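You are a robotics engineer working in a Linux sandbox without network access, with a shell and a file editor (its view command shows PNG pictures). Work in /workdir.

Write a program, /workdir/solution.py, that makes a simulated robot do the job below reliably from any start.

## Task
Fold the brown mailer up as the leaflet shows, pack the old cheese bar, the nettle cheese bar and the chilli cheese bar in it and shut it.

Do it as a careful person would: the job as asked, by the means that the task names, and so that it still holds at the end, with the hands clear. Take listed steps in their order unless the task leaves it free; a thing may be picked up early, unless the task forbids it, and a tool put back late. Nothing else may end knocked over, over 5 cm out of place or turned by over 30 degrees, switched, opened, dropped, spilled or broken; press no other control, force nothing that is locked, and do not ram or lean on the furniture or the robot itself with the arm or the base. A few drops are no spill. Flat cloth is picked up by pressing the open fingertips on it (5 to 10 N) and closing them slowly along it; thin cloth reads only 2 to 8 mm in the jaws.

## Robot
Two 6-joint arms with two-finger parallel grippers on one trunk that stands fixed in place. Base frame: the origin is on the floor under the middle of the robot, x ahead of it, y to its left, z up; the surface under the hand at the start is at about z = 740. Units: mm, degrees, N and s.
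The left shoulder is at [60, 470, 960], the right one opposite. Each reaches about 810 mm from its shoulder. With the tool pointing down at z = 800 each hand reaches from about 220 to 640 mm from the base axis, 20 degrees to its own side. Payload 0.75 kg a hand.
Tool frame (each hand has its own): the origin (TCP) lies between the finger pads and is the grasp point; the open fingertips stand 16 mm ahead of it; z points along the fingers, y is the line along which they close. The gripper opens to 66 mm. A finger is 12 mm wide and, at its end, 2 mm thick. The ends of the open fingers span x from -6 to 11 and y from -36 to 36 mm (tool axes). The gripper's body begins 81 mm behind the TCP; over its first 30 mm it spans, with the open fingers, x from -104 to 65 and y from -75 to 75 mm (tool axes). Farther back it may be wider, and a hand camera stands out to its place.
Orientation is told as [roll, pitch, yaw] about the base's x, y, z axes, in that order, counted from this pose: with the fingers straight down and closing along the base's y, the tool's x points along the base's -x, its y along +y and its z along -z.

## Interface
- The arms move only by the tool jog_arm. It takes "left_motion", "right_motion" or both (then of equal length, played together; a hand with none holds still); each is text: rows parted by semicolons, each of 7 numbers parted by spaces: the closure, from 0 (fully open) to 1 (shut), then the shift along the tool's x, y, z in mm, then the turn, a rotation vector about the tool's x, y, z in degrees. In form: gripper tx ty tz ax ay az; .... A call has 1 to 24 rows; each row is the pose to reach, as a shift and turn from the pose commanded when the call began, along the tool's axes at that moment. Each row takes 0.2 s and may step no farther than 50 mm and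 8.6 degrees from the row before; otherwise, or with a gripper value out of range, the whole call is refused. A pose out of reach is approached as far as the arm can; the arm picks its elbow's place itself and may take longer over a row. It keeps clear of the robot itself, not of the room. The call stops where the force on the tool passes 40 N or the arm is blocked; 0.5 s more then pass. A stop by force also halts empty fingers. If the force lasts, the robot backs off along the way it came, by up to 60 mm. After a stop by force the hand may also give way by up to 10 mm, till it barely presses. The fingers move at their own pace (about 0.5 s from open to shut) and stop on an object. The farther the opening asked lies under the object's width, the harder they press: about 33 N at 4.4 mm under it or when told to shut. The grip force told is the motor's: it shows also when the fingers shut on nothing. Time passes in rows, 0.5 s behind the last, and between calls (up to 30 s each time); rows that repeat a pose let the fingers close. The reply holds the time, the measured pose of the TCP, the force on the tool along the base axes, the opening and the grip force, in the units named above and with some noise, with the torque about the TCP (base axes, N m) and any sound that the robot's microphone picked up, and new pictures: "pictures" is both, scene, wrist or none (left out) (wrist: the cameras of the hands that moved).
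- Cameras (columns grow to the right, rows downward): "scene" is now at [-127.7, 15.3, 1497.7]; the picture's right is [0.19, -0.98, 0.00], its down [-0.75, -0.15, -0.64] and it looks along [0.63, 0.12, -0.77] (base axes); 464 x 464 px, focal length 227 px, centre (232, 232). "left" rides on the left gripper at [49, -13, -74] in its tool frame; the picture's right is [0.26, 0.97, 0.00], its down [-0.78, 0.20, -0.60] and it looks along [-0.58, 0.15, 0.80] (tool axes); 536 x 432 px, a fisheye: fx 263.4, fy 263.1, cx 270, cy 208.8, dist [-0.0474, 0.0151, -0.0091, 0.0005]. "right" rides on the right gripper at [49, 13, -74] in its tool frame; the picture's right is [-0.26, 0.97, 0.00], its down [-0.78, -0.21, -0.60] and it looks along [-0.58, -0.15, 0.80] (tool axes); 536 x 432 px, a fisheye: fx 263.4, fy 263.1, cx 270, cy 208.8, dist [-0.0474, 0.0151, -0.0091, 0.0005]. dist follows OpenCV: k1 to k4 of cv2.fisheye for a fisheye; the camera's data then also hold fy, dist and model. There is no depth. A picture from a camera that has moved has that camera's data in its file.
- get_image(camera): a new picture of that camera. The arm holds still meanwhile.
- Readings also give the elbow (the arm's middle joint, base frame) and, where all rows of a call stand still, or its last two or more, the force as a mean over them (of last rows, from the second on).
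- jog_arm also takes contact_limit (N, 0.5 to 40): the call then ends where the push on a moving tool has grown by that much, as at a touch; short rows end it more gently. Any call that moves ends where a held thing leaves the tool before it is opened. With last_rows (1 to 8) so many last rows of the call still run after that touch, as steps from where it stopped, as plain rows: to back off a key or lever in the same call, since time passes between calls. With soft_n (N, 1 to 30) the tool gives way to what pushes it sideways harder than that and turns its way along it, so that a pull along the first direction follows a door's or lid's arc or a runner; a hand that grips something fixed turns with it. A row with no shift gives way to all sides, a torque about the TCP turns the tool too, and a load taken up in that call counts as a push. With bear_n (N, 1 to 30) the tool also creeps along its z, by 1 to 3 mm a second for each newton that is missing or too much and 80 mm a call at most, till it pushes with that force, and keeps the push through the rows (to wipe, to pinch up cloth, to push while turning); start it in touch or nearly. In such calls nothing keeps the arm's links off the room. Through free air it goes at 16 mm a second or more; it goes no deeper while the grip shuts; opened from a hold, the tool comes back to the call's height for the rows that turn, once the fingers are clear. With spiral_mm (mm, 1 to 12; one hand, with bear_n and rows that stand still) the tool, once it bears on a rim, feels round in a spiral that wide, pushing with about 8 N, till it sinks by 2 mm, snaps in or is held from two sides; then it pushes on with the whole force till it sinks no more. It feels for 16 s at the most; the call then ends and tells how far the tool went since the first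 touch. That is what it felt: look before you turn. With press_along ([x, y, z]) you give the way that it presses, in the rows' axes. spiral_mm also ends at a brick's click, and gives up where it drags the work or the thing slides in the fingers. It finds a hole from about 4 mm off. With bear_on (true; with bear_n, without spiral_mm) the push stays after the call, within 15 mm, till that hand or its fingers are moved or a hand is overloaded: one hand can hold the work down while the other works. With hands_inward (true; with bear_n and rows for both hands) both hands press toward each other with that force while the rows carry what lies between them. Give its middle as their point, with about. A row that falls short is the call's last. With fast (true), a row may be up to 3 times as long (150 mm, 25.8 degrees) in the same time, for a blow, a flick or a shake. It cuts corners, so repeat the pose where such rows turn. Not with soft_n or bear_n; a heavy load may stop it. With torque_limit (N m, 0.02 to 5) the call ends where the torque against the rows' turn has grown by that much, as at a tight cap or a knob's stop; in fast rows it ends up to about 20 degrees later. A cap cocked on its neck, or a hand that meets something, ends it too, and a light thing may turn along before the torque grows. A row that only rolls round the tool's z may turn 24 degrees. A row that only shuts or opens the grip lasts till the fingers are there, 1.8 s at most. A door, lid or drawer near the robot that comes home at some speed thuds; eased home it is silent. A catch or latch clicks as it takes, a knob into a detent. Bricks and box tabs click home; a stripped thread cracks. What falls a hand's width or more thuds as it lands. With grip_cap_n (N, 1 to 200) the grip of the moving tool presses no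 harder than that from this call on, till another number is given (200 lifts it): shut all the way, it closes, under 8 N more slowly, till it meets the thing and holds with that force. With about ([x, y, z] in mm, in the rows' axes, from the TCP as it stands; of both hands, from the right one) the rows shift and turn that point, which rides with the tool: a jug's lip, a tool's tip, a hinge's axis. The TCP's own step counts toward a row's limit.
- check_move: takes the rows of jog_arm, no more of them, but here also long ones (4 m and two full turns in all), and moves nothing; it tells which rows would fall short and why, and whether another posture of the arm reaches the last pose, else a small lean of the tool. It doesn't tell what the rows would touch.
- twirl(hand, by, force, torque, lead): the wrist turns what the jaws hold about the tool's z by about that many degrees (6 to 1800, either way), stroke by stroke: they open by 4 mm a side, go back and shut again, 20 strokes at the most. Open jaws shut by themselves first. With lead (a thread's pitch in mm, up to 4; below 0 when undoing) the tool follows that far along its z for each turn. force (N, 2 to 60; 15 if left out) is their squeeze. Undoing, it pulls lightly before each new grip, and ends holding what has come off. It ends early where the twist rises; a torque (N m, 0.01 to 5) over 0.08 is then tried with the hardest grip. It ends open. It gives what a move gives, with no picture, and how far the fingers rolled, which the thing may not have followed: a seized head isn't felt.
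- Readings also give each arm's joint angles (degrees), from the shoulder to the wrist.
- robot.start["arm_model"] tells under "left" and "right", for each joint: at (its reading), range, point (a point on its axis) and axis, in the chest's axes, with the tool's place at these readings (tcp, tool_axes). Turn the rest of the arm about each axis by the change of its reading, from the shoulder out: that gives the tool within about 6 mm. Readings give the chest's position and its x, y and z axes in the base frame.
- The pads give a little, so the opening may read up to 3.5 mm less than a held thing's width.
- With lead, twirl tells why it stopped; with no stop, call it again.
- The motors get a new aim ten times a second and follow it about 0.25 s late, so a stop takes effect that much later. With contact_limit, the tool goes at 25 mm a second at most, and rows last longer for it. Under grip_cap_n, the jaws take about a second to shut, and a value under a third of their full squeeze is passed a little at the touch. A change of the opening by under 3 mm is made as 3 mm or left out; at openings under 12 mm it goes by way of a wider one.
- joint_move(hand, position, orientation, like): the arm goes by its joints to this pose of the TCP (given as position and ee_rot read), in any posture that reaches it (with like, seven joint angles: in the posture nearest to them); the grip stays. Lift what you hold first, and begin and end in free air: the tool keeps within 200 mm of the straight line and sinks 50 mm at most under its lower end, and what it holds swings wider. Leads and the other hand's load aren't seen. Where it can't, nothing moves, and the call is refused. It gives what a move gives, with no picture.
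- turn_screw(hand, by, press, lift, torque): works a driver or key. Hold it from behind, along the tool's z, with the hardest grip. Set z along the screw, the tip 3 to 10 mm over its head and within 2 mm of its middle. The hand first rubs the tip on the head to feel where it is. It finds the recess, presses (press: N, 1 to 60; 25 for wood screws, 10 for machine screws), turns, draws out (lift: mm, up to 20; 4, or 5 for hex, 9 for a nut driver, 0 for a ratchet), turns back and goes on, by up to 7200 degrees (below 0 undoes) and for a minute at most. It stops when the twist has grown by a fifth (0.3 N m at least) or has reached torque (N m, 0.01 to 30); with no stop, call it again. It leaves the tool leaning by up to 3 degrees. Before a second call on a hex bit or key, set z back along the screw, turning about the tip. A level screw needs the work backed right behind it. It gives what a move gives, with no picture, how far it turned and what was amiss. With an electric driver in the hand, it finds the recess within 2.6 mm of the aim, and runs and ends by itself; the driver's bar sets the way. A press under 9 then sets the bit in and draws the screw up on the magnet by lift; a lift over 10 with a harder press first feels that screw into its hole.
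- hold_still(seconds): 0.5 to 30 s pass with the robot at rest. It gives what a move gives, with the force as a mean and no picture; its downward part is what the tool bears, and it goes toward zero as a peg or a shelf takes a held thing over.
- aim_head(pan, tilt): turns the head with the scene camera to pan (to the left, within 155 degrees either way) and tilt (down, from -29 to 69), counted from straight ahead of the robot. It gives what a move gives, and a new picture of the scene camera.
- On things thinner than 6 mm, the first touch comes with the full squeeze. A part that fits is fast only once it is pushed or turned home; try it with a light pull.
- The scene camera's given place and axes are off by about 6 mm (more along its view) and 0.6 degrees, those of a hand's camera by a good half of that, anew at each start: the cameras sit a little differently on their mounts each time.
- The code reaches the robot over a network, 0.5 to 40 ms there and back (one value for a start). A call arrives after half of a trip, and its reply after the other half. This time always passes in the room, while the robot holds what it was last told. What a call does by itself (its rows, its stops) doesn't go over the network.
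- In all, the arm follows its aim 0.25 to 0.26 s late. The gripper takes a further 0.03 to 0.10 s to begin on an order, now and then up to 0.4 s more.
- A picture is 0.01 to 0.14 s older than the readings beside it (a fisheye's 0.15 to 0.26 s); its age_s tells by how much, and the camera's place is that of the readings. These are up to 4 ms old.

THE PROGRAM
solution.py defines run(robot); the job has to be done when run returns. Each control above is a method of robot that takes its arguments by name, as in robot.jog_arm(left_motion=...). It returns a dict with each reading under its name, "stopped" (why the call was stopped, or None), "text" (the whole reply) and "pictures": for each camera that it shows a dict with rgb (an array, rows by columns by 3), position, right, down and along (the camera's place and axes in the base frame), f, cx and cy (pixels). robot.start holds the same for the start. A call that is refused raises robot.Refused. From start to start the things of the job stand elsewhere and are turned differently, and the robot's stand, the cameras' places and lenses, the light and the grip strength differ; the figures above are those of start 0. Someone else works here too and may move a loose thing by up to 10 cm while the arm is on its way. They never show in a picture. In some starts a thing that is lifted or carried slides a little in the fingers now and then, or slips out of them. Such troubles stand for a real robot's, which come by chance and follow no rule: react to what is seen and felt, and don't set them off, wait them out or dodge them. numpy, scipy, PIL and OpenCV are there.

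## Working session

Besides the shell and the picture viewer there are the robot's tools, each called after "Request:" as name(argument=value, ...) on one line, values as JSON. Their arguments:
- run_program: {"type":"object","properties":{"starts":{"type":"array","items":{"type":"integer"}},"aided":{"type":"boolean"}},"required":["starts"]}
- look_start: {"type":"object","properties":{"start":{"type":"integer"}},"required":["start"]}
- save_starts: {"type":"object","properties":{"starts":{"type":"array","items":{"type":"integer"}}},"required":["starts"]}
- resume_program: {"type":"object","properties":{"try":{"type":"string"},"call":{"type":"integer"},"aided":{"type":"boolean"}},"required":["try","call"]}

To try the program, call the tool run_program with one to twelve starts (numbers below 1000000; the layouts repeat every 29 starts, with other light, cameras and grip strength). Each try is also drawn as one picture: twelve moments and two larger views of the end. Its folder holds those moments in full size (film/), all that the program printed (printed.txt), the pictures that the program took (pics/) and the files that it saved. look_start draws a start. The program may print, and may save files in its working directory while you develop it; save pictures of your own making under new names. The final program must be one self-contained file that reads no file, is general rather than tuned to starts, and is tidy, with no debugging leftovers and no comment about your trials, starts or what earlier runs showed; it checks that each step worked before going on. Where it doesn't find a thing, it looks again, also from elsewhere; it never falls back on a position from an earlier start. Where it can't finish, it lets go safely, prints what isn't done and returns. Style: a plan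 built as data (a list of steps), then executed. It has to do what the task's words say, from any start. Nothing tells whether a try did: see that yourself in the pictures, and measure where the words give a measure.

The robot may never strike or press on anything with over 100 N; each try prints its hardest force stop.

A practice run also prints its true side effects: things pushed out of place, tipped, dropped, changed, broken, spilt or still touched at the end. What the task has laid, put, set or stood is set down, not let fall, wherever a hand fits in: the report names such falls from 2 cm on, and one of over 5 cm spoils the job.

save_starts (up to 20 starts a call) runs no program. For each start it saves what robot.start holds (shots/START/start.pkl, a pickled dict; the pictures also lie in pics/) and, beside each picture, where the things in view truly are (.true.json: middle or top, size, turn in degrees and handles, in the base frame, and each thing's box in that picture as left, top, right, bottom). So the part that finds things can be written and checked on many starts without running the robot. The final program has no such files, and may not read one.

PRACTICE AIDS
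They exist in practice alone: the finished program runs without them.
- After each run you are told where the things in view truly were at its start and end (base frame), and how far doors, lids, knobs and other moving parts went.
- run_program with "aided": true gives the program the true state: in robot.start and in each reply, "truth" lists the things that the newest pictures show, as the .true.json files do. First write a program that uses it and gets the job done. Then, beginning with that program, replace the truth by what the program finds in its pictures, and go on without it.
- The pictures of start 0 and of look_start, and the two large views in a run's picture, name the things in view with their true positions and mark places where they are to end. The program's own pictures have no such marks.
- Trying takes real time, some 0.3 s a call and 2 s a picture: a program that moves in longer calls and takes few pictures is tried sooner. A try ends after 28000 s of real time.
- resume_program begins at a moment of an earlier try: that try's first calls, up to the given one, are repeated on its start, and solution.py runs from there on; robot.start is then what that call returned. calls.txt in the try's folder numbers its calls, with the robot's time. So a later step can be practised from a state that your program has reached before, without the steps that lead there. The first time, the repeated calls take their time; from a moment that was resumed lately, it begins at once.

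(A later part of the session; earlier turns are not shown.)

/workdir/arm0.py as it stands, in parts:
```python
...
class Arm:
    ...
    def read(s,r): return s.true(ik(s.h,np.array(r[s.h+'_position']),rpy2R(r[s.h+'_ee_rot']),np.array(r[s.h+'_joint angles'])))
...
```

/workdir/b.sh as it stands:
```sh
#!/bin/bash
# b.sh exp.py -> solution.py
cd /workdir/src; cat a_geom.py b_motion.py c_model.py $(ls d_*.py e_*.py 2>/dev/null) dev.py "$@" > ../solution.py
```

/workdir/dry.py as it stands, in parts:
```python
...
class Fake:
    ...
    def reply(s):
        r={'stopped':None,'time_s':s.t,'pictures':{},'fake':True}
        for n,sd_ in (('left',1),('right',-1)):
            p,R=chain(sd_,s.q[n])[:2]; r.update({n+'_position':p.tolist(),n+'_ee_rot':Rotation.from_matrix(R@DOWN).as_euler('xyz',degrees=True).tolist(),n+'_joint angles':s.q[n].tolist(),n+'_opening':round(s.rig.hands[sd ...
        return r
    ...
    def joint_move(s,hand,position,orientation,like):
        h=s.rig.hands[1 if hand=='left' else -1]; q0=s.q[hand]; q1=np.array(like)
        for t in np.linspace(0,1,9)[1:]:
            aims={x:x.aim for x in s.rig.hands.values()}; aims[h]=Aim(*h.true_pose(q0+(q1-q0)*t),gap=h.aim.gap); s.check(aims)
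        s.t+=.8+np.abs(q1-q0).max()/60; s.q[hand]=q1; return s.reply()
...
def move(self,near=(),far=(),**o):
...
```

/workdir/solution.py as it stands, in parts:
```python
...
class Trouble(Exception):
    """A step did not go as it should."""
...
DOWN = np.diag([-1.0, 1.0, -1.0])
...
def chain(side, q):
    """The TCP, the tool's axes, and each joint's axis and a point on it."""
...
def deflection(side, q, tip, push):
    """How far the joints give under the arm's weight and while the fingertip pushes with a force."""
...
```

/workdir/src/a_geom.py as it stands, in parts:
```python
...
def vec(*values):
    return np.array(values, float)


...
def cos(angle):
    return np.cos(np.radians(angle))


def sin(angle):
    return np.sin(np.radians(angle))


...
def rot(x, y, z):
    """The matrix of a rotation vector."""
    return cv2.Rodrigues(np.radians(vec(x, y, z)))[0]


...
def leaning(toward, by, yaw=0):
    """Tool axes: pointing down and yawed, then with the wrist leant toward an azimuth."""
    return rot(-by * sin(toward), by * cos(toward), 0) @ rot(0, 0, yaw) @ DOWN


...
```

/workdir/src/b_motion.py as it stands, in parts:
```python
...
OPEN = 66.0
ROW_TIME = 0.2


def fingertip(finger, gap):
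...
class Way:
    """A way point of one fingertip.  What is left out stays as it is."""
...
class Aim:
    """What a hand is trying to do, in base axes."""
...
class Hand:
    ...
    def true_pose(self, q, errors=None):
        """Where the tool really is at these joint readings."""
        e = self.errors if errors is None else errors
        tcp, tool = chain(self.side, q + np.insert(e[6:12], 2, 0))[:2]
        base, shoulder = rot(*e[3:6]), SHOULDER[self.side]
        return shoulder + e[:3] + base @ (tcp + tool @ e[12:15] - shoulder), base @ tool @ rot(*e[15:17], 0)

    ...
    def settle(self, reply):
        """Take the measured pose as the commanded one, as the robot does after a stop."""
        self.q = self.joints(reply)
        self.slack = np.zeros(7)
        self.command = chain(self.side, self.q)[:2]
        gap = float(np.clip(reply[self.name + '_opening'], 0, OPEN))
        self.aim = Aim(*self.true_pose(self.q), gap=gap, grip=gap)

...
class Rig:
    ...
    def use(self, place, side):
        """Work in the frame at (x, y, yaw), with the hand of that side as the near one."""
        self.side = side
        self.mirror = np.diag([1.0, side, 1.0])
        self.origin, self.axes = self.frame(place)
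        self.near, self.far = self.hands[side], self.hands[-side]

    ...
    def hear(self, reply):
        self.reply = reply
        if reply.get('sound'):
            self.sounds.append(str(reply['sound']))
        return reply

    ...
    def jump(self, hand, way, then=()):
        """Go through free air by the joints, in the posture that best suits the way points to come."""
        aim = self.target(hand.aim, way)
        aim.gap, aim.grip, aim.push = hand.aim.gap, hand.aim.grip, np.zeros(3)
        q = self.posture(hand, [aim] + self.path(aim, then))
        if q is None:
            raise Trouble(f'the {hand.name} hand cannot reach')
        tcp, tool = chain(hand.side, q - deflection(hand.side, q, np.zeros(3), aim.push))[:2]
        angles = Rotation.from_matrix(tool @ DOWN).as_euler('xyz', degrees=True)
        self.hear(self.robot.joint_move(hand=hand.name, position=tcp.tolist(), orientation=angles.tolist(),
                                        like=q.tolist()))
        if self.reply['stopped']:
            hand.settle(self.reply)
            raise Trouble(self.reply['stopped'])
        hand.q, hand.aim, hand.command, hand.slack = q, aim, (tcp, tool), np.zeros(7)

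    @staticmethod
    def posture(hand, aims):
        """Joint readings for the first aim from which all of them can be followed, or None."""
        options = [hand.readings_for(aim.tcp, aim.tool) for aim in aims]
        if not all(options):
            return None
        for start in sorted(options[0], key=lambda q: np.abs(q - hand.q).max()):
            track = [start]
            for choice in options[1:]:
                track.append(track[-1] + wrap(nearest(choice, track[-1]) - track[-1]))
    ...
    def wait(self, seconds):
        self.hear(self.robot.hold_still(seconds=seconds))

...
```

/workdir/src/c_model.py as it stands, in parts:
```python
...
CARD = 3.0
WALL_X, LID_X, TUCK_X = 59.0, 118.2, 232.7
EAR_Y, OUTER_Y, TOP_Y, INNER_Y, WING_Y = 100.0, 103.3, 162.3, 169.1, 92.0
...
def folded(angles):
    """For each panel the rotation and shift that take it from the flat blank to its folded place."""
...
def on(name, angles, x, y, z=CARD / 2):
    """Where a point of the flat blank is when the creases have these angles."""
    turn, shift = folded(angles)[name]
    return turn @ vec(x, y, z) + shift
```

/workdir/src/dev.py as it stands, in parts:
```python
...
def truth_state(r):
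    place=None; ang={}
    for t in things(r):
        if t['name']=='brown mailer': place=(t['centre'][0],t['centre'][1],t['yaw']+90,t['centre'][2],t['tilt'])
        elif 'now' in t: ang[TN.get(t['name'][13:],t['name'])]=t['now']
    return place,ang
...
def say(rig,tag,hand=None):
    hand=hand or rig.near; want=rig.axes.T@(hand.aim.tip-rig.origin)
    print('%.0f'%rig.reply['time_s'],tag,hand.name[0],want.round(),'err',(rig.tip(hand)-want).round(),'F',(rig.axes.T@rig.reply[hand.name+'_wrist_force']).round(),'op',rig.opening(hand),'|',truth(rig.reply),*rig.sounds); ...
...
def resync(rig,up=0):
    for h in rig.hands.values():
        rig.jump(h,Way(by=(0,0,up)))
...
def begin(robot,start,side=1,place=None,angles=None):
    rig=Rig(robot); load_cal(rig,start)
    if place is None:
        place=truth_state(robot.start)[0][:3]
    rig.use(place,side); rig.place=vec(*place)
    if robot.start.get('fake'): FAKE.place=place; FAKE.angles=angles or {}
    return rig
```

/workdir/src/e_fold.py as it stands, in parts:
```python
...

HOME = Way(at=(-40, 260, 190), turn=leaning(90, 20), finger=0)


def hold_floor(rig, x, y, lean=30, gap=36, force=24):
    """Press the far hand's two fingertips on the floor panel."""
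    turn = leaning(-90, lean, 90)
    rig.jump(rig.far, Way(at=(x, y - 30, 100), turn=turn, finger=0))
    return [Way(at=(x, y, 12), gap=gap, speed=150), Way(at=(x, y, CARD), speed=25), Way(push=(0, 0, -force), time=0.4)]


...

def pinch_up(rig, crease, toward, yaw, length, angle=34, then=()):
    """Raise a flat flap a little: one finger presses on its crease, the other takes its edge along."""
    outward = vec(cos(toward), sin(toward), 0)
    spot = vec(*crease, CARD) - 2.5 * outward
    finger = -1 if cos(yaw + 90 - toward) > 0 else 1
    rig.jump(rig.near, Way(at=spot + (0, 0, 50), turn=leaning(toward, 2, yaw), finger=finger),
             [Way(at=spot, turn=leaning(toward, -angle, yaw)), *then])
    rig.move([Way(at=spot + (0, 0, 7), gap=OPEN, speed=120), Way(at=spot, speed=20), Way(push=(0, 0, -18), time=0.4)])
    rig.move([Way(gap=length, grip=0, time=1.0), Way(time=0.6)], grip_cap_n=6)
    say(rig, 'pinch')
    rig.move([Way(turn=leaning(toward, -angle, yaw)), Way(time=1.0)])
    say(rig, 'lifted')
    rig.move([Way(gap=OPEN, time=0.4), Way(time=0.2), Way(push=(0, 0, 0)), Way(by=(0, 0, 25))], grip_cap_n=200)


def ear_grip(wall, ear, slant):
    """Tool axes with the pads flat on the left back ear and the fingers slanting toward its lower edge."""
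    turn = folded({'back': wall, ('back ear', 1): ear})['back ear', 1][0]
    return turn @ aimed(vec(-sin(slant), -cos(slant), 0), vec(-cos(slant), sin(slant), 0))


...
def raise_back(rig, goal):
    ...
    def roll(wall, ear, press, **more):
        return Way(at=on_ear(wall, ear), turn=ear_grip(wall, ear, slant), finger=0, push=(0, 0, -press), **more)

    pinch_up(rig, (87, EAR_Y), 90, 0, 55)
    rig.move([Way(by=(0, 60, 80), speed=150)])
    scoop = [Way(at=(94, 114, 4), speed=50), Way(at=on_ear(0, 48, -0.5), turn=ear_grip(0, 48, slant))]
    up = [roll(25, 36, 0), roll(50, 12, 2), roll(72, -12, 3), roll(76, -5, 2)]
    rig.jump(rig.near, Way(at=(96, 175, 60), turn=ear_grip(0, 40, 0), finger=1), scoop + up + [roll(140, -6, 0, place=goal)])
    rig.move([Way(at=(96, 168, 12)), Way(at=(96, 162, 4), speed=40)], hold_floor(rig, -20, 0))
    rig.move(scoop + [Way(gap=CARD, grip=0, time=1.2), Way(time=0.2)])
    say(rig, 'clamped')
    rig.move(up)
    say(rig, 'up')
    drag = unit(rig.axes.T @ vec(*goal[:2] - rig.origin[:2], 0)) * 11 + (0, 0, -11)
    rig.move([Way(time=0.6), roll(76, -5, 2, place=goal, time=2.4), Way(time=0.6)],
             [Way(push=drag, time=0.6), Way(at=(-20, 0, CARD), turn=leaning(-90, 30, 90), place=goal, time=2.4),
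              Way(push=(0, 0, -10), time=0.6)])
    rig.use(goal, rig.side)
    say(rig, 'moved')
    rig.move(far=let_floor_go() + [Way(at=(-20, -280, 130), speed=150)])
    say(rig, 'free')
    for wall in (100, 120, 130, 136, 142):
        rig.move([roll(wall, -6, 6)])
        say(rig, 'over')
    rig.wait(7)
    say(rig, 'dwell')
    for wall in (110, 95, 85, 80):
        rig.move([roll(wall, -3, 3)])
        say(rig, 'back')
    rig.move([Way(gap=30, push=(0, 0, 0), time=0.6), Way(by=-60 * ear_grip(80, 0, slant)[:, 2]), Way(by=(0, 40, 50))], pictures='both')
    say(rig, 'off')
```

```bash
cd /workdir/src && python3 - <<'E'
s=open('e_fold.py').read()
i=s.index('def hold_floor'); j=s.index('def pinch_up')
s=s[:i]+'''def hold_floor(rig, x, y, turn=leaning(-90, 30, 90), gap=30, force=24):
    """Bring the far hand over the floor panel, and return the way points that press on it."""
    spot = vec(x, y, CARD)
    rig.jump(rig.far, Way(at=spot + (-15, -30, 100), turn=turn, finger=0))
    return [Way(by=(8, 5, -10), gap=gap, time=0.6), Way(at=spot + (0, 0, 9), speed=120), Way(at=spot, speed=25),
            Way(push=(0, 0, -force))]


def let_floor_go():
    return [Way(push=(0, 0, 0)), Way(by=(0, -4, 15)), Way(by=(-15, -30, 85), speed=150), Way(by=(-10, -150, 30), speed=150)]


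'''+s[j:]
s+='''def raise_front(rig):
    def hook(wall, force=0, off=0):
        turn = rot(-min(25, wall / 3), 0, 0) @ leaning(180, 12, 90)
        edge = on('front', {'front': wall}, -119, 25, -off) + 10 * turn[:, 2]
        face = on('front', {'front': wall}, -WALL_X - 49, 25, -off)
        return Way(at=edge if wall < 75 else face, turn=turn, finger=1, gap=np.interp(wall, (75, 120), (OPEN, 45)),
                   push=force * vec(sin(wall), 0, cos(wall)), speed=50)

    pinch_up(rig, (-WALL_X, 30), 180, 90, 60, angle=29)
    start = hook(12)
    rig.move([Way(at=start.at + (-12, 0, 25), turn=start.turn, finger=1)])
    rig.move([Way(at=(start.at[0] - 9, 25, 2.5), speed=40)], hold_floor(rig, 28, -31, leaning(-149, 22, 180), 0))
    say(rig, 'held', rig.far)
    rig.move([Way(at=(start.at[0], 25, 2.5), speed=25)] + [hook(wall, wall / 24) for wall in (20, 30, 45, 60)])
    say(rig, 'w60')
    rig.move([hook(wall, wall / 24) for wall in (74, 90, 105, 120, 135, 146)])
    say(rig, 'over')
    rig.wait(9)
    say(rig, 'dwell')
    rig.move([hook(wall, (wall - 85) / 12) for wall in (130, 115, 100, 85)] + [hook(85, 0, 10)])
    say(rig, 'back')
    rig.move([Way(by=(-10, 20, 60)), Way(by=(0, 120, 30), speed=150)], let_floor_go(), pictures='both')
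    say(rig, 'off')


def fold_ear(rig, wall, wall_angle, over=152):
    sign = 1 if wall == 'back' else -1

    def poke(ear, force=0):
        if wall == 'back':
            toward, lean = np.interp(ear, (30, 155), (90, 122)), np.interp(ear, (30, 155), (48, 42))
        else:
            toward, lean = np.interp(ear, (90, 155), (90, 72)), 28
        angles = {wall: wall_angle, (wall + ear_, 1): ear}
        spot = on((wall + ear_, 1), angles, sign * (WALL_X + 19), EAR_Y + 40, -3)
        return Way(at=spot, turn=leaning(toward, lean, toward), finger=0, gap=0, speed=60,
                   push=force * folded(angles)[wall + ear_, 1][0][:, 2])

    ear_ = ' ear'
    start = poke(-22)
    sweep = [poke(ear, ear / 70) for ear in np.linspace(0, over, 9)]
    rig.jump(rig.near, Way(at=start.at + (0, 70, 70), turn=start.turn, finger=0), sweep)
    rig.move([Way(by=(0, -30, -30), gap=0, time=0.8), start] + sweep)
    say(rig, 'over')
    rig.wait(8)
    rig.move([poke(ear) for ear in (130, 110, 90, 72)] + [Way(by=(0, 70, 70), speed=120)])
    say(rig, 'off')


'''
open('e_fold.py','w').write(s)
E
cat > x1.py <<'E'
def run(robot):
    rig=begin(robot,19,place=(369,12,-5),angles={'back':80})
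    if not robot.start.get('fake'): resync(rig)
    else:
        rig.jump(rig.near,Way(at=(72,212,117),turn=ear_grip(80,0,40))); rig.jump(rig.far,Way(at=(-20,-280,130),turn=leaning(-90,30,90))); say(rig,'x')
    rig.jump(rig.near,Way(at=(-50,200,130),turn=leaning(90,10,90),finger=0))
    raise_front(rig)
    if robot.start.get('fake'): FAKE.angles['front']=85; a=FAKE.angles
    else: p,a=truth_state(rig.reply); rig.use(p[:3],1)
    rig.move(far=hold_floor(rig,-13,0))
    fold_ear(rig,'back',a.get('back',77)); fold_ear(rig,'front',a.get('front',83))
    rig.move(far=let_floor_go(),pictures='both'); say(rig,'end')
E
cd .. && ./b.sh x1.py && python3 dry.py | cut -c1-200 | tail -n +2
```

```text
   pinch      t=16 #38  | l reach470 q4[-3,-3] q5[50,53] q6[143,144]
   lifted     t=19 #43  | l reach542 q4[3,20] q5[56,84] q6[125,137]
   held       t=29 #65 r.f-/t:-10 r.f+/Rw:-7 l.rail/base:-1 l.rail/r.rail:0 l.fish/r.d405:3 r.fish/l:11 | l reach541 q4[-15,20] q5[38,86] q6[125,157] r reach484 q4[-24,-20] q5[32,39] q6[-103,-98]
   w60        t=31 #70 l.f-/r.rail:-1 l.rail/r.rail:2 l.fish/r.d405:3 l.fish/r.motor:4 l.rail/base:7 r.fish/l:11 | l reach443 q4[-15,4] q5[24,39] q6[136,156]
   over       t=34 #76 l.fish/r.rail:4 r.fish/l:11 | l reach435 q4[9,22] q5[21,22] q6[114,130]
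   dwell      t=43 #76  | 
   back       t=46 #81 l.fish/r.rail:11 r.fish/l:11 | l reach432 q4[18,21] q5[20,22] q6[115,121]
   off        t=49 #88 r.fish/l:11 | l reach400 q4[14,25] q5[21,31] q6[102,125] r reach484 q4[-24,-17] q5[30,39] q6[-113,-98]
   over       t=61 #124 l.f+/Lbe:-8 l.f-/Lbe:-6 l.rail/Lw:3 r.rail/l:7 l.d405/table:10 r.rail/f:10 l.rail/Lfe:11 | r reach473 q4[27,34] q5[24,31] q6[-59,-51] l reach453 q4[61,109] q5[16,57] q6[42,53]
   off        t=72 #131 r.rail/l:7 l.rail/Lw:9 r.rail/f:10 | l reach387 q4[71,108] q5[18,43] q6[42,52]
   over       t=80 #153 l.f-/Lfe:-7 l.f+/Lfe:-5 r.rail/l:7 r.rail/f:10 | l reach430 q4[41,60] q5[26,42] q6[65,79]
   off        t=91 #160 r.rail/l:7 r.rail/f:10 | l reach426 q4[40,48] q5[32,42] q6[75,79]
   end        t=94 #167 r.rail/l:7 r.rail/f:10 | r reach473 q4[27,37] q5[24,32] q6[-73,-51]
```

```bash
cd /workdir/src && python3 - <<'E'
s=open('e_fold.py').read()
s=s.replace("""HOME = Way(at=(-40, 260, 190), turn=leaning(90, 20), finger=0)
""","""def ready(rig, hand, turn, then=(), x=-30):
    \"\"\"Turn a hand the way it is needed, out on its own side where there is room for that.\"\"\"
    rig.jump(hand, Way(at=(x, 270 if hand is rig.near else -270, 120), turn=turn, finger=0), then)
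""")
s=s.replace("""    rig.jump(rig.far, Way(at=spot + (-15, -30, 100), turn=turn, finger=0))
    return [Way(by=(8, 5, -10), gap=gap, time=0.6), Way(at""","""    ready(rig, rig.far, turn)
    return [Way(at=spot + (-12, -30, 90), gap=gap, speed=150), Way(at""")
s=s.replace("Way(by=(-15, -30, 85), speed=150), Way(by=(-10, -150, 30), speed=150)]","Way(by=(-12, -26, 75), speed=150),\n            Way(at=(-30, -270, 120), speed=150)]")
s=s.replace("""    rig.jump(rig.near, Way(at=spot + (0, 0, 50), turn=leaning(toward, 2, yaw), finger=finger),
             [Way(at=spot, turn=leaning(toward, -angle, yaw)), *then])
    rig.move([Way(at=spot + (0, 0, 7), gap=OPEN, speed=120),""","""    ready(rig, rig.near, leaning(toward, 2, yaw), [Way(at=spot, turn=leaning(toward, -angle, yaw), finger=finger)])
    rig.move([Way(at=spot + (0, 0, 75), finger=finger, gap=OPEN, speed=150), Way(at=spot + (0, 0, 7), speed=120),
             """).replace(", then=()):\n    \"\"\"Raise","):\n    \"\"\"Raise")
s=s.replace("-119, 25, -off","-119, 35, -off").replace("- 49, 25, -off","- 49, 35, -off").replace("start.at[0] - 9, 25,","start.at[0] - 9, 35,").replace("start.at[0], 25,","start.at[0], 35,").replace("(-WALL_X, 30), 180","(-WALL_X, 35), 180").replace("28, -31, lean","28, -36, lean")
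s=s.replace("""    rig.jump(rig.near, Way(at=start.at + (0, 70, 70), turn=start.turn, finger=0), sweep)
    rig.move([Way(by=(0, -30, -30), gap=0, time=0.8), start] + sweep)""","""    ready(rig, rig.near, start.turn, sweep, x=start.at[0])
    rig.move([Way(at=start.at + (0, 40, 30), gap=0, speed=150), start] + sweep)""")
s=s.replace("+ [Way(by=(0, 70, 70), speed=120)])","+ [Way(by=(0, 80, 75), speed=120)])")
s=s.replace("rig.move(far=let_floor_go() + [Way(at=(-20, -280, 130), speed=150)])","rig.move(far=let_floor_go())")
s=s.replace("hold_floor(rig, -20, 0))","hold_floor(rig, -20, 0, gap=36))")
s=s.replace("""    for wall in (100, 120, 130, 136, 142):
        rig.move([roll(wall, -6, 6)])
        say(rig, 'over')
    rig.wait(7)
    say(rig, 'dwell')
    for wall in (110, 95, 85, 80):
        rig.move([roll(wall, -3, 3)])
        say(rig, 'back')
    rig.move([Way(gap=30, push=(0, 0, 0), time=0.6),""","""    rig.move([roll(wall, -5, (wall - 100) / 10) for wall in (100, 120, 130, 140)])
    rig.wait(9)
    say(rig, 'dwell')
    rig.move([roll(wall, -3, 0) for wall in (125, 110, 93)])
    say(rig, 'back')
    rig.move([Way(gap=30, time=1.0),""").replace("ear_grip(80, 0, slant)","ear_grip(90, 0, slant)").replace("0)) * 11 + (0, 0, -11)","0)) * 9 + (0, 0, -11)")
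open('e_fold.py','w').write(s)
E
sed -i '/Way(at=(-50,200,130)/d' x1.py
cd .. && ./b.sh x1.py && python3 dry.py | cut -c1-140 | tail -n +2
```

```text
   pinch      t=17 #35  | l reach470 q4[-3,-2] q5[49,59] q6[116,143]
   lifted     t=19 #40  | l reach538 q4[3,20] q5[55,83] q6[125,137]
   held       t=31 #64 l.rail/base:0 l.rail/r.rail:6 r.fish/l:11 | l reach537 q4[-15,20] q5[37,85] q6[125,157] r reach480 q4[-24,-20] q5[26,
   w60        t=33 #69 l.rail/r.rail:6 l.rail/base:7 r.fish/l:11 | l reach434 q4[-15,5] q5[23,37] q6[134,156]
   over       t=36 #75 l.fish/r.rail:7 r.fish/l:11 | l reach428 q4[11,24] q5[20,22] q6[111,128]
   dwell      t=45 #75  | 
   back       t=47 #80 r.fish/l:11 | l reach425 q4[20,23] q5[19,22] q6[112,119]
   off        t=51 #87 r.fish/l:11 | l reach392 q4[15,26] q5[20,31] q6[99,123] r reach480 q4[-24,-19] q5[25,38] q6[-112,-98]
   over       t=64 #126 l.f+/Lbe:-8 l.f-/Lbe:-6 l.rail/Lw:3 r.rail/l:7 l.d405/table:10 r.rail/f:10 l.rail/Lfe:11 | r reach473 q4[28,44] q5[2
   off        t=76 #133 r.rail/l:7 l.rail/Lw:9 r.rail/f:10 | l reach387 q4[70,108] q5[18,45] q6[42,53]
   over       t=83 #155 l.f-/Lfe:-7 l.f+/Lfe:-5 r.rail/l:7 r.rail/f:10 | l reach430 q4[41,60] q5[26,42] q6[65,79]
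   off        t=94 #162 r.rail/l:7 r.rail/f:10 | l reach426 q4[39,48] q5[32,43] q6[75,79]
   end        t=98 #170 r.rail/l:7 r.rail/f:10 | r reach473 q4[28,44] q5[24,35] q6[-93,-52]
```

Request:
resume_program(try="runs/025_start19", call=27, aided=true)

```text
start 19: the program crashed; ended at 64 s after 3 calls; force stops 0; side effects: cheese mailer left back ear is still touched; picture: runs/026_start19/film.png
truly, at the start (base frame, mm): brown mailer middle [370.0, 39.0, 741.0], turned -95.0 degrees; old cheese bar middle [411.0, 369.0, 749.0], turned -141.0 degrees; brown mailer inside top [374.0, 39.0, 743.0], turned -95.0 degrees; nettle cheese bar middle [654.0, 180.0, 749.0], turned -92.0 degrees; chilli cheese bar middle [436.0, -393.0, 749.0], turned 121.0 degrees; brown mailer left inner wall middle [387.0, 236.0, 741.0], turned to 0.0 degrees (shut 90.0, open 0.0); brown mailer left wall top middle [384.0, 204.0, 741.0], turned to 0.0 degrees (shut 90.0, open 0.0); brown mailer left outer wall middle [382.0, 172.0, 741.0], turned to -0.0 degrees (shut 90.0, open 0.0); brown mailer left back ear middle [468.0, 157.0, 741.0], turned to 0.0 degrees (shut 90.0, open 0.0); brown mailer left front ear middle [294.0, 172.0, 741.0], turned to -0.0 degrees (shut 90.0, open 0.0); brown mailer right wall top middle [356.0, -126.0, 741.0], turned to 0.0 degrees (shut 90.0, open 0.0); brown mailer right inner wall middle [353.0, -158.0, 741.0], turned to 0.0 degrees (shut 90.0, open 0.0); brown mailer right outer wall middle [359.0, -93.0, 741.0], turned to -0.0 degrees (shut 90.0, open 0.0); brown mailer right front ear middle [272.0, -79.0, 741.0], turned to -0.0 degrees (shut 90.0, open 0.0); brown mailer left lid wing middle [556.0, 137.0,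 741.0], turned to 0.0 degrees (shut 90.0, open 0.0); brown mailer right back ear middle [446.0, -94.0, 741.0], turned to 0.0 degrees (shut 90.0, open 0.0)
truly, at the end (base frame, mm): brown mailer middle [368.0, 12.0, 745.0], turned -96.0 degrees; old cheese bar middle [411.0, 369.0, 749.0], turned -141.0 degrees; brown mailer inside top [371.0, 12.0, 746.0], turned -96.0 degrees; nettle cheese bar middle [654.0, 180.0, 749.0], turned -92.0 degrees; chilli cheese bar middle [436.0, -393.0, 749.0], turned 121.0 degrees; brown mailer left back ear middle [428.0, 133.0, 771.0], turned to 3.1 degrees (shut 90.0, open 0.0); brown mailer left outer wall middle [381.0, 145.0, 744.0], turned to 0.7 degrees (shut 90.0, open 0.0); brown mailer left wall top middle [384.0, 177.0, 744.0], turned to -0.7 degrees (shut 90.0, open 0.0); brown mailer left inner wall middle [387.0, 210.0, 744.0], turned to 0.6 degrees (shut 90.0, open 0.0); brown mailer left lid wing middle [400.0, 125.0, 856.0], turned to 0.1 degrees (shut 90.0, open 0.0); brown mailer left front ear middle [293.0, 147.0, 742.0], turned to 1.3 degrees (shut 90.0, open 0.0); brown mailer back wall middle [417.0, 8.0, 774.0], turned to 107.5 degrees (shut 90.0, open 0.0); brown mailer lid middle [389.0, 12.0, 857.0], turned to -0.2 degrees (shut 90.0, open 0.0); brown mailer right inner wall middle [348.0, -185.0, 747.0], turned to 0.0 degrees (shut 90.0, open 0.0); brown mailer right lid wing middle [377.0, -102.0, 859.0], turned to 0.0 degrees (shut 90.0, open 0.0); brown mailer right wall top middle [351.0, -153.0, 747.0], turned to 0.0 degrees (shut 90.0, open 0.0)
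truly, parts that move: brown mailer left inner wall turns from 90 (shut) to 0 (open) degrees: 0 at the start, 0 to 0.7 on the way, 0.6 at the end; brown mailer left wall top turns from 90 (shut) to 0 (open) degrees: 0 at the start, -0.7 to 0 on the way, -0.7 at the end; brown mailer left outer wall turns from 90 (shut) to 0 (open) degrees: -0 at the start, -0 to 3.6 on the way, 0.7 at the end; brown mailer left back ear turns from 90 (shut) to 0 (open) degrees: 0 at the start, -10.8 to 47.4 on the way, 3.1 at the end; brown mailer left front ear turns from 90 (shut) to 0 (open) degrees: -0 at the start, -0 to 3.3 on the way, 1.3 at the end; brown mailer right wall top turns from 90 (shut) to 0 (open) degrees: 0 at the start, 0 to 0 on the way, 0 at the end; brown mailer right inner wall turns from 90 (shut) to 0 (open) degrees: 0 at the start, 0 to 0 on the way, 0 at the end; brown mailer right outer wall turns from 90 (shut) to 0 (open) degrees: -0 at the start, -0 to 0.3 on the way, 0.2 at the end
Traceback (most recent call last):
  File "solution.py", line 588, in run
    raise_front(rig)
    ~~~~~~~~~~~^^^^^
  File "solution.py", line 504, in raise_front
    pinch_up(rig, (-WALL_X, 35), 180, 90, 60, angle=29)
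    ~~~~~~~~^^^^^^^^^^^^^^^^^^^^^^^^^^^^^^^^^^^^^^^^^^^
  File "solution.py", line 427, in pinch_up
    ready(rig, rig.near, leaning(toward, 2, yaw), [Way(at=spot, turn=leaning(toward, -angle, yaw), finger=finger)])
    ~~~~~^^^^^^^^^^^^^^^^^^^^^^^^^^^^^^^^^^^^^^^^^^^^^^^^^^^^^^^^^^^^^^^^^^^^^^^^^^^^^^^^^^^^^^^^^^^^^^^^^^^^^^^^^^
  File "solution.py", line 406, in ready
    rig.jump(hand, Way(at=(x, 270 if hand is rig.near else -270, 120), turn=turn, finger=0), then)
    ~~~~~~~~^^^^^^^^^^^^^^^^^^^^^^^^^^^^^^^^^^^^^^^^^^^^^^^^^^^^^^^^^^^^^^^^^^^^^^^^^^^^^^^^^^^^^^
  File "solution.py", line 304, in jump
    self.hear(self.robot.joint_move(hand=hand.name, position=tcp.tolist(), orientation=angles.tolist(),
              ~~~~~~~~~~~~~~~~~~~~~^^^^^^^^^^^^^^^^^^^^^^^^^^^^^^^^^^^^^^^^^^^^^^^^^^^^^^^^^^^^^^^^^^^^
Refused: it found no way there; nothing moved
```

```bash
cd /workdir/src && python3 - <<'E'
s=open('b_motion.py').read()
i=s.index("        tcp, tool = chain(hand.side, q - deflection(hand.side, q, np.zeros(3), aim.push))"); j=s.index("    @staticmethod\n    def posture")
s=s[:i]+'''        if q[5] * hand.q[5] < 0 and np.abs(q - hand.q).max() > 20:
            self.swing(hand, vec(*ASIDE, (q[4] + hand.q[4]) / 2, np.sign(q[5]) * 8, (q[6] + hand.q[6]) / 2))
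        self.swing(hand, q)
        hand.aim = aim

    def swing(self, hand, q, splits=3):
        """Go straight to these joint readings, in shorter legs if the robot asks for that."""
        goal = q - deflection(hand.side, q, np.zeros(3), np.zeros(3))
        tcp, tool = chain(hand.side, goal)[:2]
        angles = Rotation.from_matrix(tool @ DOWN).as_euler('xyz', degrees=True)
        try:
            self.hear(self.robot.joint_move(hand=hand.name, position=tcp.tolist(), orientation=angles.tolist(),
                                            like=goal.tolist()))
        except self.robot.Refused as refusal:
            if not splits:
                raise Trouble(f'the {hand.name} arm found no way: {refusal}')
            self.swing(hand, (hand.q + q) / 2, splits - 1)
            return self.swing(hand, q, splits - 1)
        if self.reply['stopped']:
            hand.settle(self.reply)
            raise Trouble(self.reply['stopped'])
        hand.q, hand.command, hand.slack = q, (tcp, tool), np.zeros(7)
        hand.aim = Aim(*hand.true_pose(q), gap=hand.aim.gap, grip=hand.aim.grip)

'''+s[j:]
s=s.replace("ROW_TIME = 0.2\n","ROW_TIME = 0.2\nASIDE = (12, -22, 0, 135)   # shoulder and elbow angles at which the wrist has room to turn over\n")
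open('b_motion.py','w').write(s)
E
cd .. && ./b.sh x1.py && python3 - <<'E'
exec(open('solution.py').read())
for a in ((12,-22,0,135),(12,-28,0,128),(15,-25,0,122)):
  p,R,ax,pt=chain(1,vec(*a,0,8,0)); print(p,pt[4],pt[3])
E
tail -3 runs/025_start19/calls.txt
```

```text
[ 441.6  388.9 1040.4] [ 274.2  424.5 1143.2] [   4.1  481.9 1260.5]
[ 448.4  387.4 1139. ] [ 262.7  426.9 1200.7] [ -26.3  488.4 1252.8]
[ 463.6  361.9 1168.8] [ 277.3  411.8 1220.5] [ -10.3  488.8 1257.1]
29 64.6 s jog_arm
30 65.3 s jog_arm
31 68.2 s jog_arm
```

Request:
resume_program(try="runs/025_start19", call=31, aided=true)

```text
start 19: the program ran to its end; ended at 167 s after 29 calls; force stops 0; side effects: none; picture: runs/027_start19/film.png
truly, at the start (base frame, mm): brown mailer middle [370.0, 39.0, 741.0], turned -95.0 degrees; old cheese bar middle [411.0, 369.0, 749.0], turned -141.0 degrees; brown mailer inside top [374.0, 39.0, 743.0], turned -95.0 degrees; nettle cheese bar middle [654.0, 180.0, 749.0], turned -92.0 degrees; chilli cheese bar middle [436.0, -393.0, 749.0], turned 121.0 degrees; brown mailer left inner wall middle [387.0, 236.0, 741.0], turned to 0.0 degrees (shut 90.0, open 0.0); brown mailer left wall top middle [384.0, 204.0, 741.0], turned to 0.0 degrees (shut 90.0, open 0.0); brown mailer left outer wall middle [382.0, 172.0, 741.0], turned to -0.0 degrees (shut 90.0, open 0.0); brown mailer left back ear middle [468.0, 157.0, 741.0], turned to 0.0 degrees (shut 90.0, open 0.0); brown mailer left front ear middle [294.0, 172.0, 741.0], turned to -0.0 degrees (shut 90.0, open 0.0); brown mailer right wall top middle [356.0, -126.0, 741.0], turned to 0.0 degrees (shut 90.0, open 0.0); brown mailer right inner wall middle [353.0,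 -158.0, 741.0], turned to 0.0 degrees (shut 90.0, open 0.0); brown mailer right outer wall middle [359.0, -93.0, 741.0], turned to -0.0 degrees (shut 90.0, open 0.0); brown mailer right front ear middle [272.0, -79.0, 741.0], turned to -0.0 degrees (shut 90.0, open 0.0); brown mailer left lid wing middle [556.0, 137.0, 741.0], turned to 0.0 degrees (shut 90.0, open 0.0); brown mailer right back ear middle [446.0, -94.0, 741.0], turned to 0.0 degrees (shut 90.0, open 0.0)
truly, at the end (base frame, mm): brown mailer middle [368.0, 8.0, 741.0], turned -95.0 degrees; old cheese bar middle [411.0, 369.0, 749.0], turned -141.0 degrees; brown mailer inside top [372.0, 8.0, 743.0], turned -95.0 degrees; nettle cheese bar middle [654.0, 180.0, 749.0], turned -92.0 degrees; chilli cheese bar middle [436.0, -393.0, 749.0], turned 121.0 degrees; brown mailer left inner wall middle [385.0, 206.0, 742.0], turned to 0.6 degrees (shut 90.0, open 0.0); brown mailer left wall top middle [382.0, 174.0, 742.0], turned to 0.4 degrees (shut 90.0, open 0.0); brown mailer left outer wall middle [379.0, 141.0, 742.0], turned to 0.0 degrees (shut 90.0, open 0.0); brown mailer left back ear middle [422.0, 105.0, 777.0], turned to 88.1 degrees (shut 90.0, open 0.0); brown mailer left front ear middle [292.0, 141.0, 742.0], turned to 1.2 degrees (shut 90.0, open 0.0); brown mailer right inner wall middle [352.0, -189.0, 742.0], turned to -0.0 degrees (shut 90.0, open 0.0); brown mailer left lid wing middle [480.0, 113.0, 851.0], turned to 0.1 degrees (shut 90.0, open 0.0); brown mailer right wall top middle [355.0, -157.0, 742.0], turned to -0.1 degrees (shut 90.0, open 0.0); brown mailer right outer wall middle [357.0, -124.0, 742.0], turned to 0.1 degrees (shut 90.0, open 0.0); brown mailer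 right front ear middle [271.0, -110.0, 742.0], turned to 0.1 degrees (shut 90.0, open 0.0); brown mailer right back ear middle [428.0, -123.0, 767.0], turned to -1.1 degrees (shut 90.0, open 0.0)
truly, parts that move: brown mailer left inner wall turns from 90 (shut) to 0 (open) degrees: 0 at the start, 0 to 0.6 on the way, 0.6 at the end; brown mailer left wall top turns from 90 (shut) to 0 (open) degrees: 0 at the start, -0.7 to 0.5 on the way, 0.4 at the end; brown mailer left outer wall turns from 90 (shut) to 0 (open) degrees: -0 at the start, -0 to 1.8 on the way, 0 at the end; brown mailer left back ear turns from 90 (shut) to 0 (open) degrees: 0 at the start, 0 to 149 on the way, 88.1 at the end; brown mailer left front ear turns from 90 (shut) to 0 (open) degrees: -0 at the start, -0 to 1.5 on the way, 1.2 at the end; brown mailer right wall top turns from 90 (shut) to 0 (open) degrees: 0 at the start, -0.1 to 0 on the way, -0.1 at the end; brown mailer right inner wall turns from 90 (shut) to 0 (open) degrees: 0 at the start, 0 to 0 on the way, -0 at the end; brown mailer right outer wall turns from 90 (shut) to 0 (open) degrees: -0 at the start, -0 to 0.2 on the way, 0.1 at the end
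84 pinch l [-57.  35.   3.] err [-3.  1. -2.] F [-4.  3. 20.] op 57.9 | M368,13 y-5 z742 t0 Lbe=3 b=77
88 lifted l [-57.  35.   3.] err [-21.   7.  -0.] F [3. 0. 7.] op 8.2 | M356,19 y-4 z741 t0 Lbe=3 b=75
97 held r [ 28. -36.   3.] err [1. 1. 0.] F [-1. -4. 27.] op 0.0 | M368,8 y-5 z741 t0 b=74
100 w60 l [-88.  32.  44.] err [7. 1. 2.] F [ 5. -8. -4.] op 66.0 | M368,8 y-5 z741 t0 b=74
103 over l [-19.  35.  30.] err [ 7.  8. -3.] F [-5.  4.  4.] op 45.0 | M368,8 y-5 z741 t0 Lbe=3 b=74
112 dwell l [-19.  35.  30.] err [ 9.  6. -3.] F [-4.  3.  3.] op 45.0 | M368,8 y-5 z741 t0 Lbe=3 b=74
114 back l [-75.  35.  49.] err [-0. -0.  0.] F [ 6. -5. -5.] op 61.2 | M368,8 y-5 z741 t0 Lbe=3 b=74
118 off l [-85. 175. 139.] err [-0. -1.  2.] F [ 6. -3. -2.] op 61.2 | M368,8 y-5 z741 t0 Lbe=3
132 over l [41. 67. 25.] err [2. 1. 2.] F [-5.  5.  4.] op 0.0 | M368,9 y-5 z741 t0 Lbe=147 b=68
144 off l [ 28. 197. 103.] err [-1. -0.  1.] F [ 6. -3. -5.] op 0.0 | M368,9 y-5 z741 t0 Lbe=88 b=68
151 over l [-39.  67.  23.] err [-6. -3. -0.] F [-5.  5.  1.] op 0.0 | M368,9 y-5 z741 t0 Lbe=88 b=68
163 off l [-25. 197. 100.] err [-0. -0.  0.] F [ 6. -3. -4.] op 0.0 | M368,9 y-5 z741 t0 Lbe=88 b=68
167 end l [-25. 197. 100.] err [-2.  0.  0.] F [ 6. -2. -4.] op 0.0 | M368,8 y-5 z741 t0 Lbe=88
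```

```bash
cd /workdir && for r in 013 014 015; do sed -n '/^def main/,$p' runs/${r}_start19/solution.py | cut -c1-220 | head -16; cut -c1-150 runs/${r}_start19/printed.txt | head -14; done; head -12 runs/027_start19/calls.txt | tail -1; sed -n '32,44p' runs/027_start19/calls.txt | tr '\n' ';'
```

```text
def main(robot):
    r=Rig(robot,CAL[19]); r.frame(370,39,-5)
    T=(4.5,0,16)
    for h,p,R in (('right',(100,-230),tilt(90,0,'y')),('right',(120,-260),tilt(60,30,'x')),('right',(-20,-300),tilt(150,35,'y')),('left',(60,280),tilt(-120,35,'y'))):
        r.jump(h,(*p,50),R,T)
        r.go(**{h:[dict(p=(*p,6),tip=T,g=.9)]})
        r.go(step=3,**{h:[dict(p=(*p,0),tip=T)]}); r.say('k0',h,T)
        for F in ((0,0,-8),(0,0,-16),(5,0,-16),(0,5,-16),(-5,0,-16),(0,-5,-16),(0,0,-16),(0,0,0)):
            r.go(**{h:[dict(F=np.array(F),tip=T,n=3)]}); r.say(str(F),h,T)
        r.go(**{h:[dict(p=(*p,70),tip=T,g=0)]})
k0 r at [ 100.8 -230.5    1.6] want [ 100. -230.    0.] F [0. 1. 3.] op 5.9 | M370,39,741 y-5 t0 
(0, 0, -8) r at [  99.5 -231.5   -1.9] want [ 100. -230.    0.] F [ 3.  2. 10.] op 5.9 | M370,39,741 y-5 t0 
(0, 0, -16) r at [  99.5 -231.6   -2. ] want [ 100. -230.    0.] F [ 2.  2. 15.] op 5.9 | M370,39,741 y-5 t0 
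(5, 0, -16) r at [  99.9 -231.8   -2.1] want [ 100. -230.    0.] F [-5.  1. 24.] op 5.9 | M370,39,741 y-5 t0 
(0, 5, -16) r at [  99.7 -231.2   -2.2] want [ 100. -230.    0.] F [ 4. -5. 23.] op 5.9 | M370,39,741 y-5 t0 
(-5, 0, -16) r at [  98.5 -231.9   -2. ] want [ 100. -230.    0.] F [12.  2. 18.] op 6.6 | M370,39,741 y-5 t0 
(0, -5, -16) r at [  97.3 -233.7   -2. ] want [ 100. -230.    0.] F [-3.  6. 17.] op 7.5 | M370,39,741 y-5 t0 
(0, 0, -16) r at [  97.  -232.6   -2.1] want [ 100. -230.    0.] F [-3. -3. 20.] op 5.9 | M370,39,741 y-5 t0 
(0, 0, 0) r at [  97.  -232.3   -1.8] want [ 100. -230.    0.] F [-7. -6.  7.] op 5.4 | M370,39,741 y-5 t0 
k0 r at [ 121.8 -259.5    1.5] want [ 120. -260.    0.] F [-4. -2.  5.] op 7.5 | M370,39,741 y-5 t0 
(0, 0, -8) r at [ 122.6 -259.4    1.1] want [ 120. -260.    0.] F [-4. -3. 13.] op 7.8 | M370,39,741 y-5 t0 
(0, 0, -16) r at [ 122.6 -259.4    1.1] want [ 120. -260.    0.] F [-2. -2. 18.] op 7.8 | M370,39,741 y-5 t0 
(5, 0, -16) r at [ 123.1 -260.     1.1] want [ 120. -260.    0.] F [-11.  -1.  21.] op 9.0 | M370,39,741 y-5 t0 
(0, 5, -16) r at [ 122.2 -259.1    1.1] want [ 120. -260.    0.] F [-0. -8. 16.] op 7.3 | M370,39,741 y-5 t0 
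def main(robot):
    r=Rig(robot,CAL[19]); r.frame(370,39,-5)
    A=(4.5,33,16); h='left'; P=(-57,50,3)
    r.jump(h,(-57,50,40),tilt(180,-2,'y'),A)
    r.go(step=5,left=[dict(p=(-57,50,8),tip=A)],pictures='wrist'); r.say('a',h,A)
    r.go(step=2,left=[dict(p=P,tip=A),dict(F=np.array([0,0,-18]),n=3,tip=A)]); r.say('b',h,A); print(r.last['left_torque'],r.where(h,(4.5,-33,16)))
    r.go(left=[dict(g=1,tip=A),dict(n=6,tip=A)],opt=dict(grip_cap_n=6),pictures='wrist'); r.say('c',h,A); print(r.last['left_finger_force'])
    A=(4.5,r.last['left_opening']/2,16)
    for t in (3,10,20,35,50):
        r.go(left=[dict(p=P,R=tilt(180,t,'y'),tip=A,n=3)]); r.say('t%d'%t,h,A)
    robot.get_image(camera='left')
    r.go(left=[dict(g=0,tip=A),dict(n=3,tip=A)],pictures='both'); r.say('o',h,A)
    r.last=robot.hold_still(seconds=5); r.say('o',h,A)
a l at [-57.   50.7   9.1] want [-57.  50.   8.] F [ 1. -2.  3.] op 66.0 | M370,39,741 y-5 t0 
b l at [-57.6  52.2   1.2] want [-57.  50.   3.] F [ 2. -2. 21.] op 66.0 | M370,39,742 y-5 t0 
[0.11, -0.2, 0.01] [-123.52395648   52.42686865   -1.24235729]
c l at [-59.3  52.6   1.1] want [-57.  50.   3.] F [-0. -1. 25.] op 57.9 | M366,40,742 y-5 t0 
5.3
t3 l at [-62.6  52.3   0.8] want [-57.  50.   3.] F [-7.  8. 23.] op 57.1 | M366,40,742 y-5 t0 fw=6 
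t10 l at [-62.3  52.1   1. ] want [-57.  50.   3.] F [-8.  8. 21.] op 57.0 | M366,40,741 y-5 t0 fw=12 
t20 l at [-62.1  52.1   1.1] want [-57.  50.   3.] F [-9.  8. 23.] op 57.0 | M366,40,741 y-5 t0 fw=22 
t35 l at [-61.7  52.    1. ] want [-57.  50.   3.] F [-9. 10. 25.] op 56.9 | M367,40,741 y-5 t0 fw=37 
STOP stopped in row 3 (left hand): the held thing left the tool; the commanded pose is now the measured one
Traceback (most recent call last):
def main(robot):
    r=Rig(robot,CAL[19]); r.frame(370,39,-5)
    A=fin(1,66); h='left'; P=(-57,50,3); T=lambda t:tilt(180,t,'y')
    r.jump(h,(-57,50,40),T(-2),A)
    r.go(step=5,left=[dict(p=(-57,50,8))],pictures='wrist')
    r.go(step=2,left=[dict(p=P),dict(F=(0,0,-18),n=3)]); r.say('b',h)
    for t in (25,40,40):
        w=66*np.cos(np.radians(hinge(r.last,'front wall')+2))-8
        r.go(left=[dict(g=1,tip=fin(1,w),m=1,n=5),dict(n=3)],opt=dict(grip_cap_n=6)); r.say('c',h)
        r.go(left=[dict(R=T(t),tip=fin(1,r.last['left_opening']),m=1)]); r.say('t%d'%t,h)
        r.go(left=[dict(g=0,tip=A,m=1,n=2),dict(n=2)]); r.say('o',h)
        r.go(left=[dict(R=T(-2))]); r.say('o',h)
    r.last=robot.hold_still(seconds=10); r.say('wait',h)
    robot.get_image(camera='left')
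b l at [-57.2  52.4   1.2] want [-57.  50.   3.] F [-0.  1. 21.] op 66.0 | M370,39,742 y-5 t0 
c l at [-58.7  52.5   1.2] want [-57.  50.   3.] F [-6.  6. 21.] op 58.9 | M369,39,742 y-5 t0 
t25 l at [-57.4  52.3   1.3] want [-57.  50.   3.] F [-5.  7. 23.] op 57.9 | M369,39,741 y-5 t0 fw=28 
o l at [-57.1  52.3   1.5] want [-57.  50.   3.] F [ 5. -3. 14.] op 64.7 | M370,39,742 y-5 t0 fw=7 
o l at [-57.9  52.    1.3] want [-57.  50.   3.] F [ 4. -6. 11.] op 66.0 | M370,39,742 y-5 t0 fw=7 
c l at [-59.7  52.4   0.8] want [-57.  50.   3.] F [-4.  4. 20.] op 57.6 | M369,39,742 y-5 t0 fw=8 
t40 l at [-58.7  52.4   1.2] want [-57.  50.   3.] F [-9. 10. 24.] op 55.5 | M369,39,741 y-5 t0 fw=50 
o l at [-57.   51.8   0.9] want [-57.  50.   3.] F [ 5. -1. 17.] op 63.2 | M370,39,742 y-5 t0 fw=21 
o l at [-58.5  51.8   0.8] want [-57.  50.   3.] F [ 4. -7. 11.] op 65.8 | M370,39,742 y-5 t0 fw=21 
c l at [-59.4  52.5   1. ] want [-57.  50.   3.] F [-5.  5. 23.] op 52.1 | M369,39,742 y-5 t0 fw=22 
t40 l at [-58.4  51.9   1.6] want [-57.  50.   3.] F [-10.  11.  26.] op 50.2 | M369,39,741 y-5 t0 fw=65 
o l at [-56.   50.8   1.2] want [-57.  50.   3.] F [ 5. -3. 16.] op 63.8 | M370,38,742 y-5 t0 fw=31 
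o l at [-57.7  52.8   0.9] want [-57.  50.   3.] F [ 4. -6. 11.] op 66.0 | M370,38,742 y-5 t0 fw=31 
wait l at [-57.9  52.9   1. ] want [-57.  50.   3.] F [ 5. -5. 10.] op 65.8 | M370,38,742 y-5 t0 fw=31 
12 23.8 s jog_arm
32 69.0 s joint_move;33 69.7 s joint_move;34 71.8 s joint_move;35 73.7 s joint_move;36 77.5 s jog_arm;37 84.4 s jog_arm;38 87.9 s jog_arm;39 89.8 s jog_arm;40 91.7 s jog_arm;41 93.6 s joint_move;42 97.4 s jog_arm;43 99.7 s jog_arm;44 102.6 s jog_arm;
```

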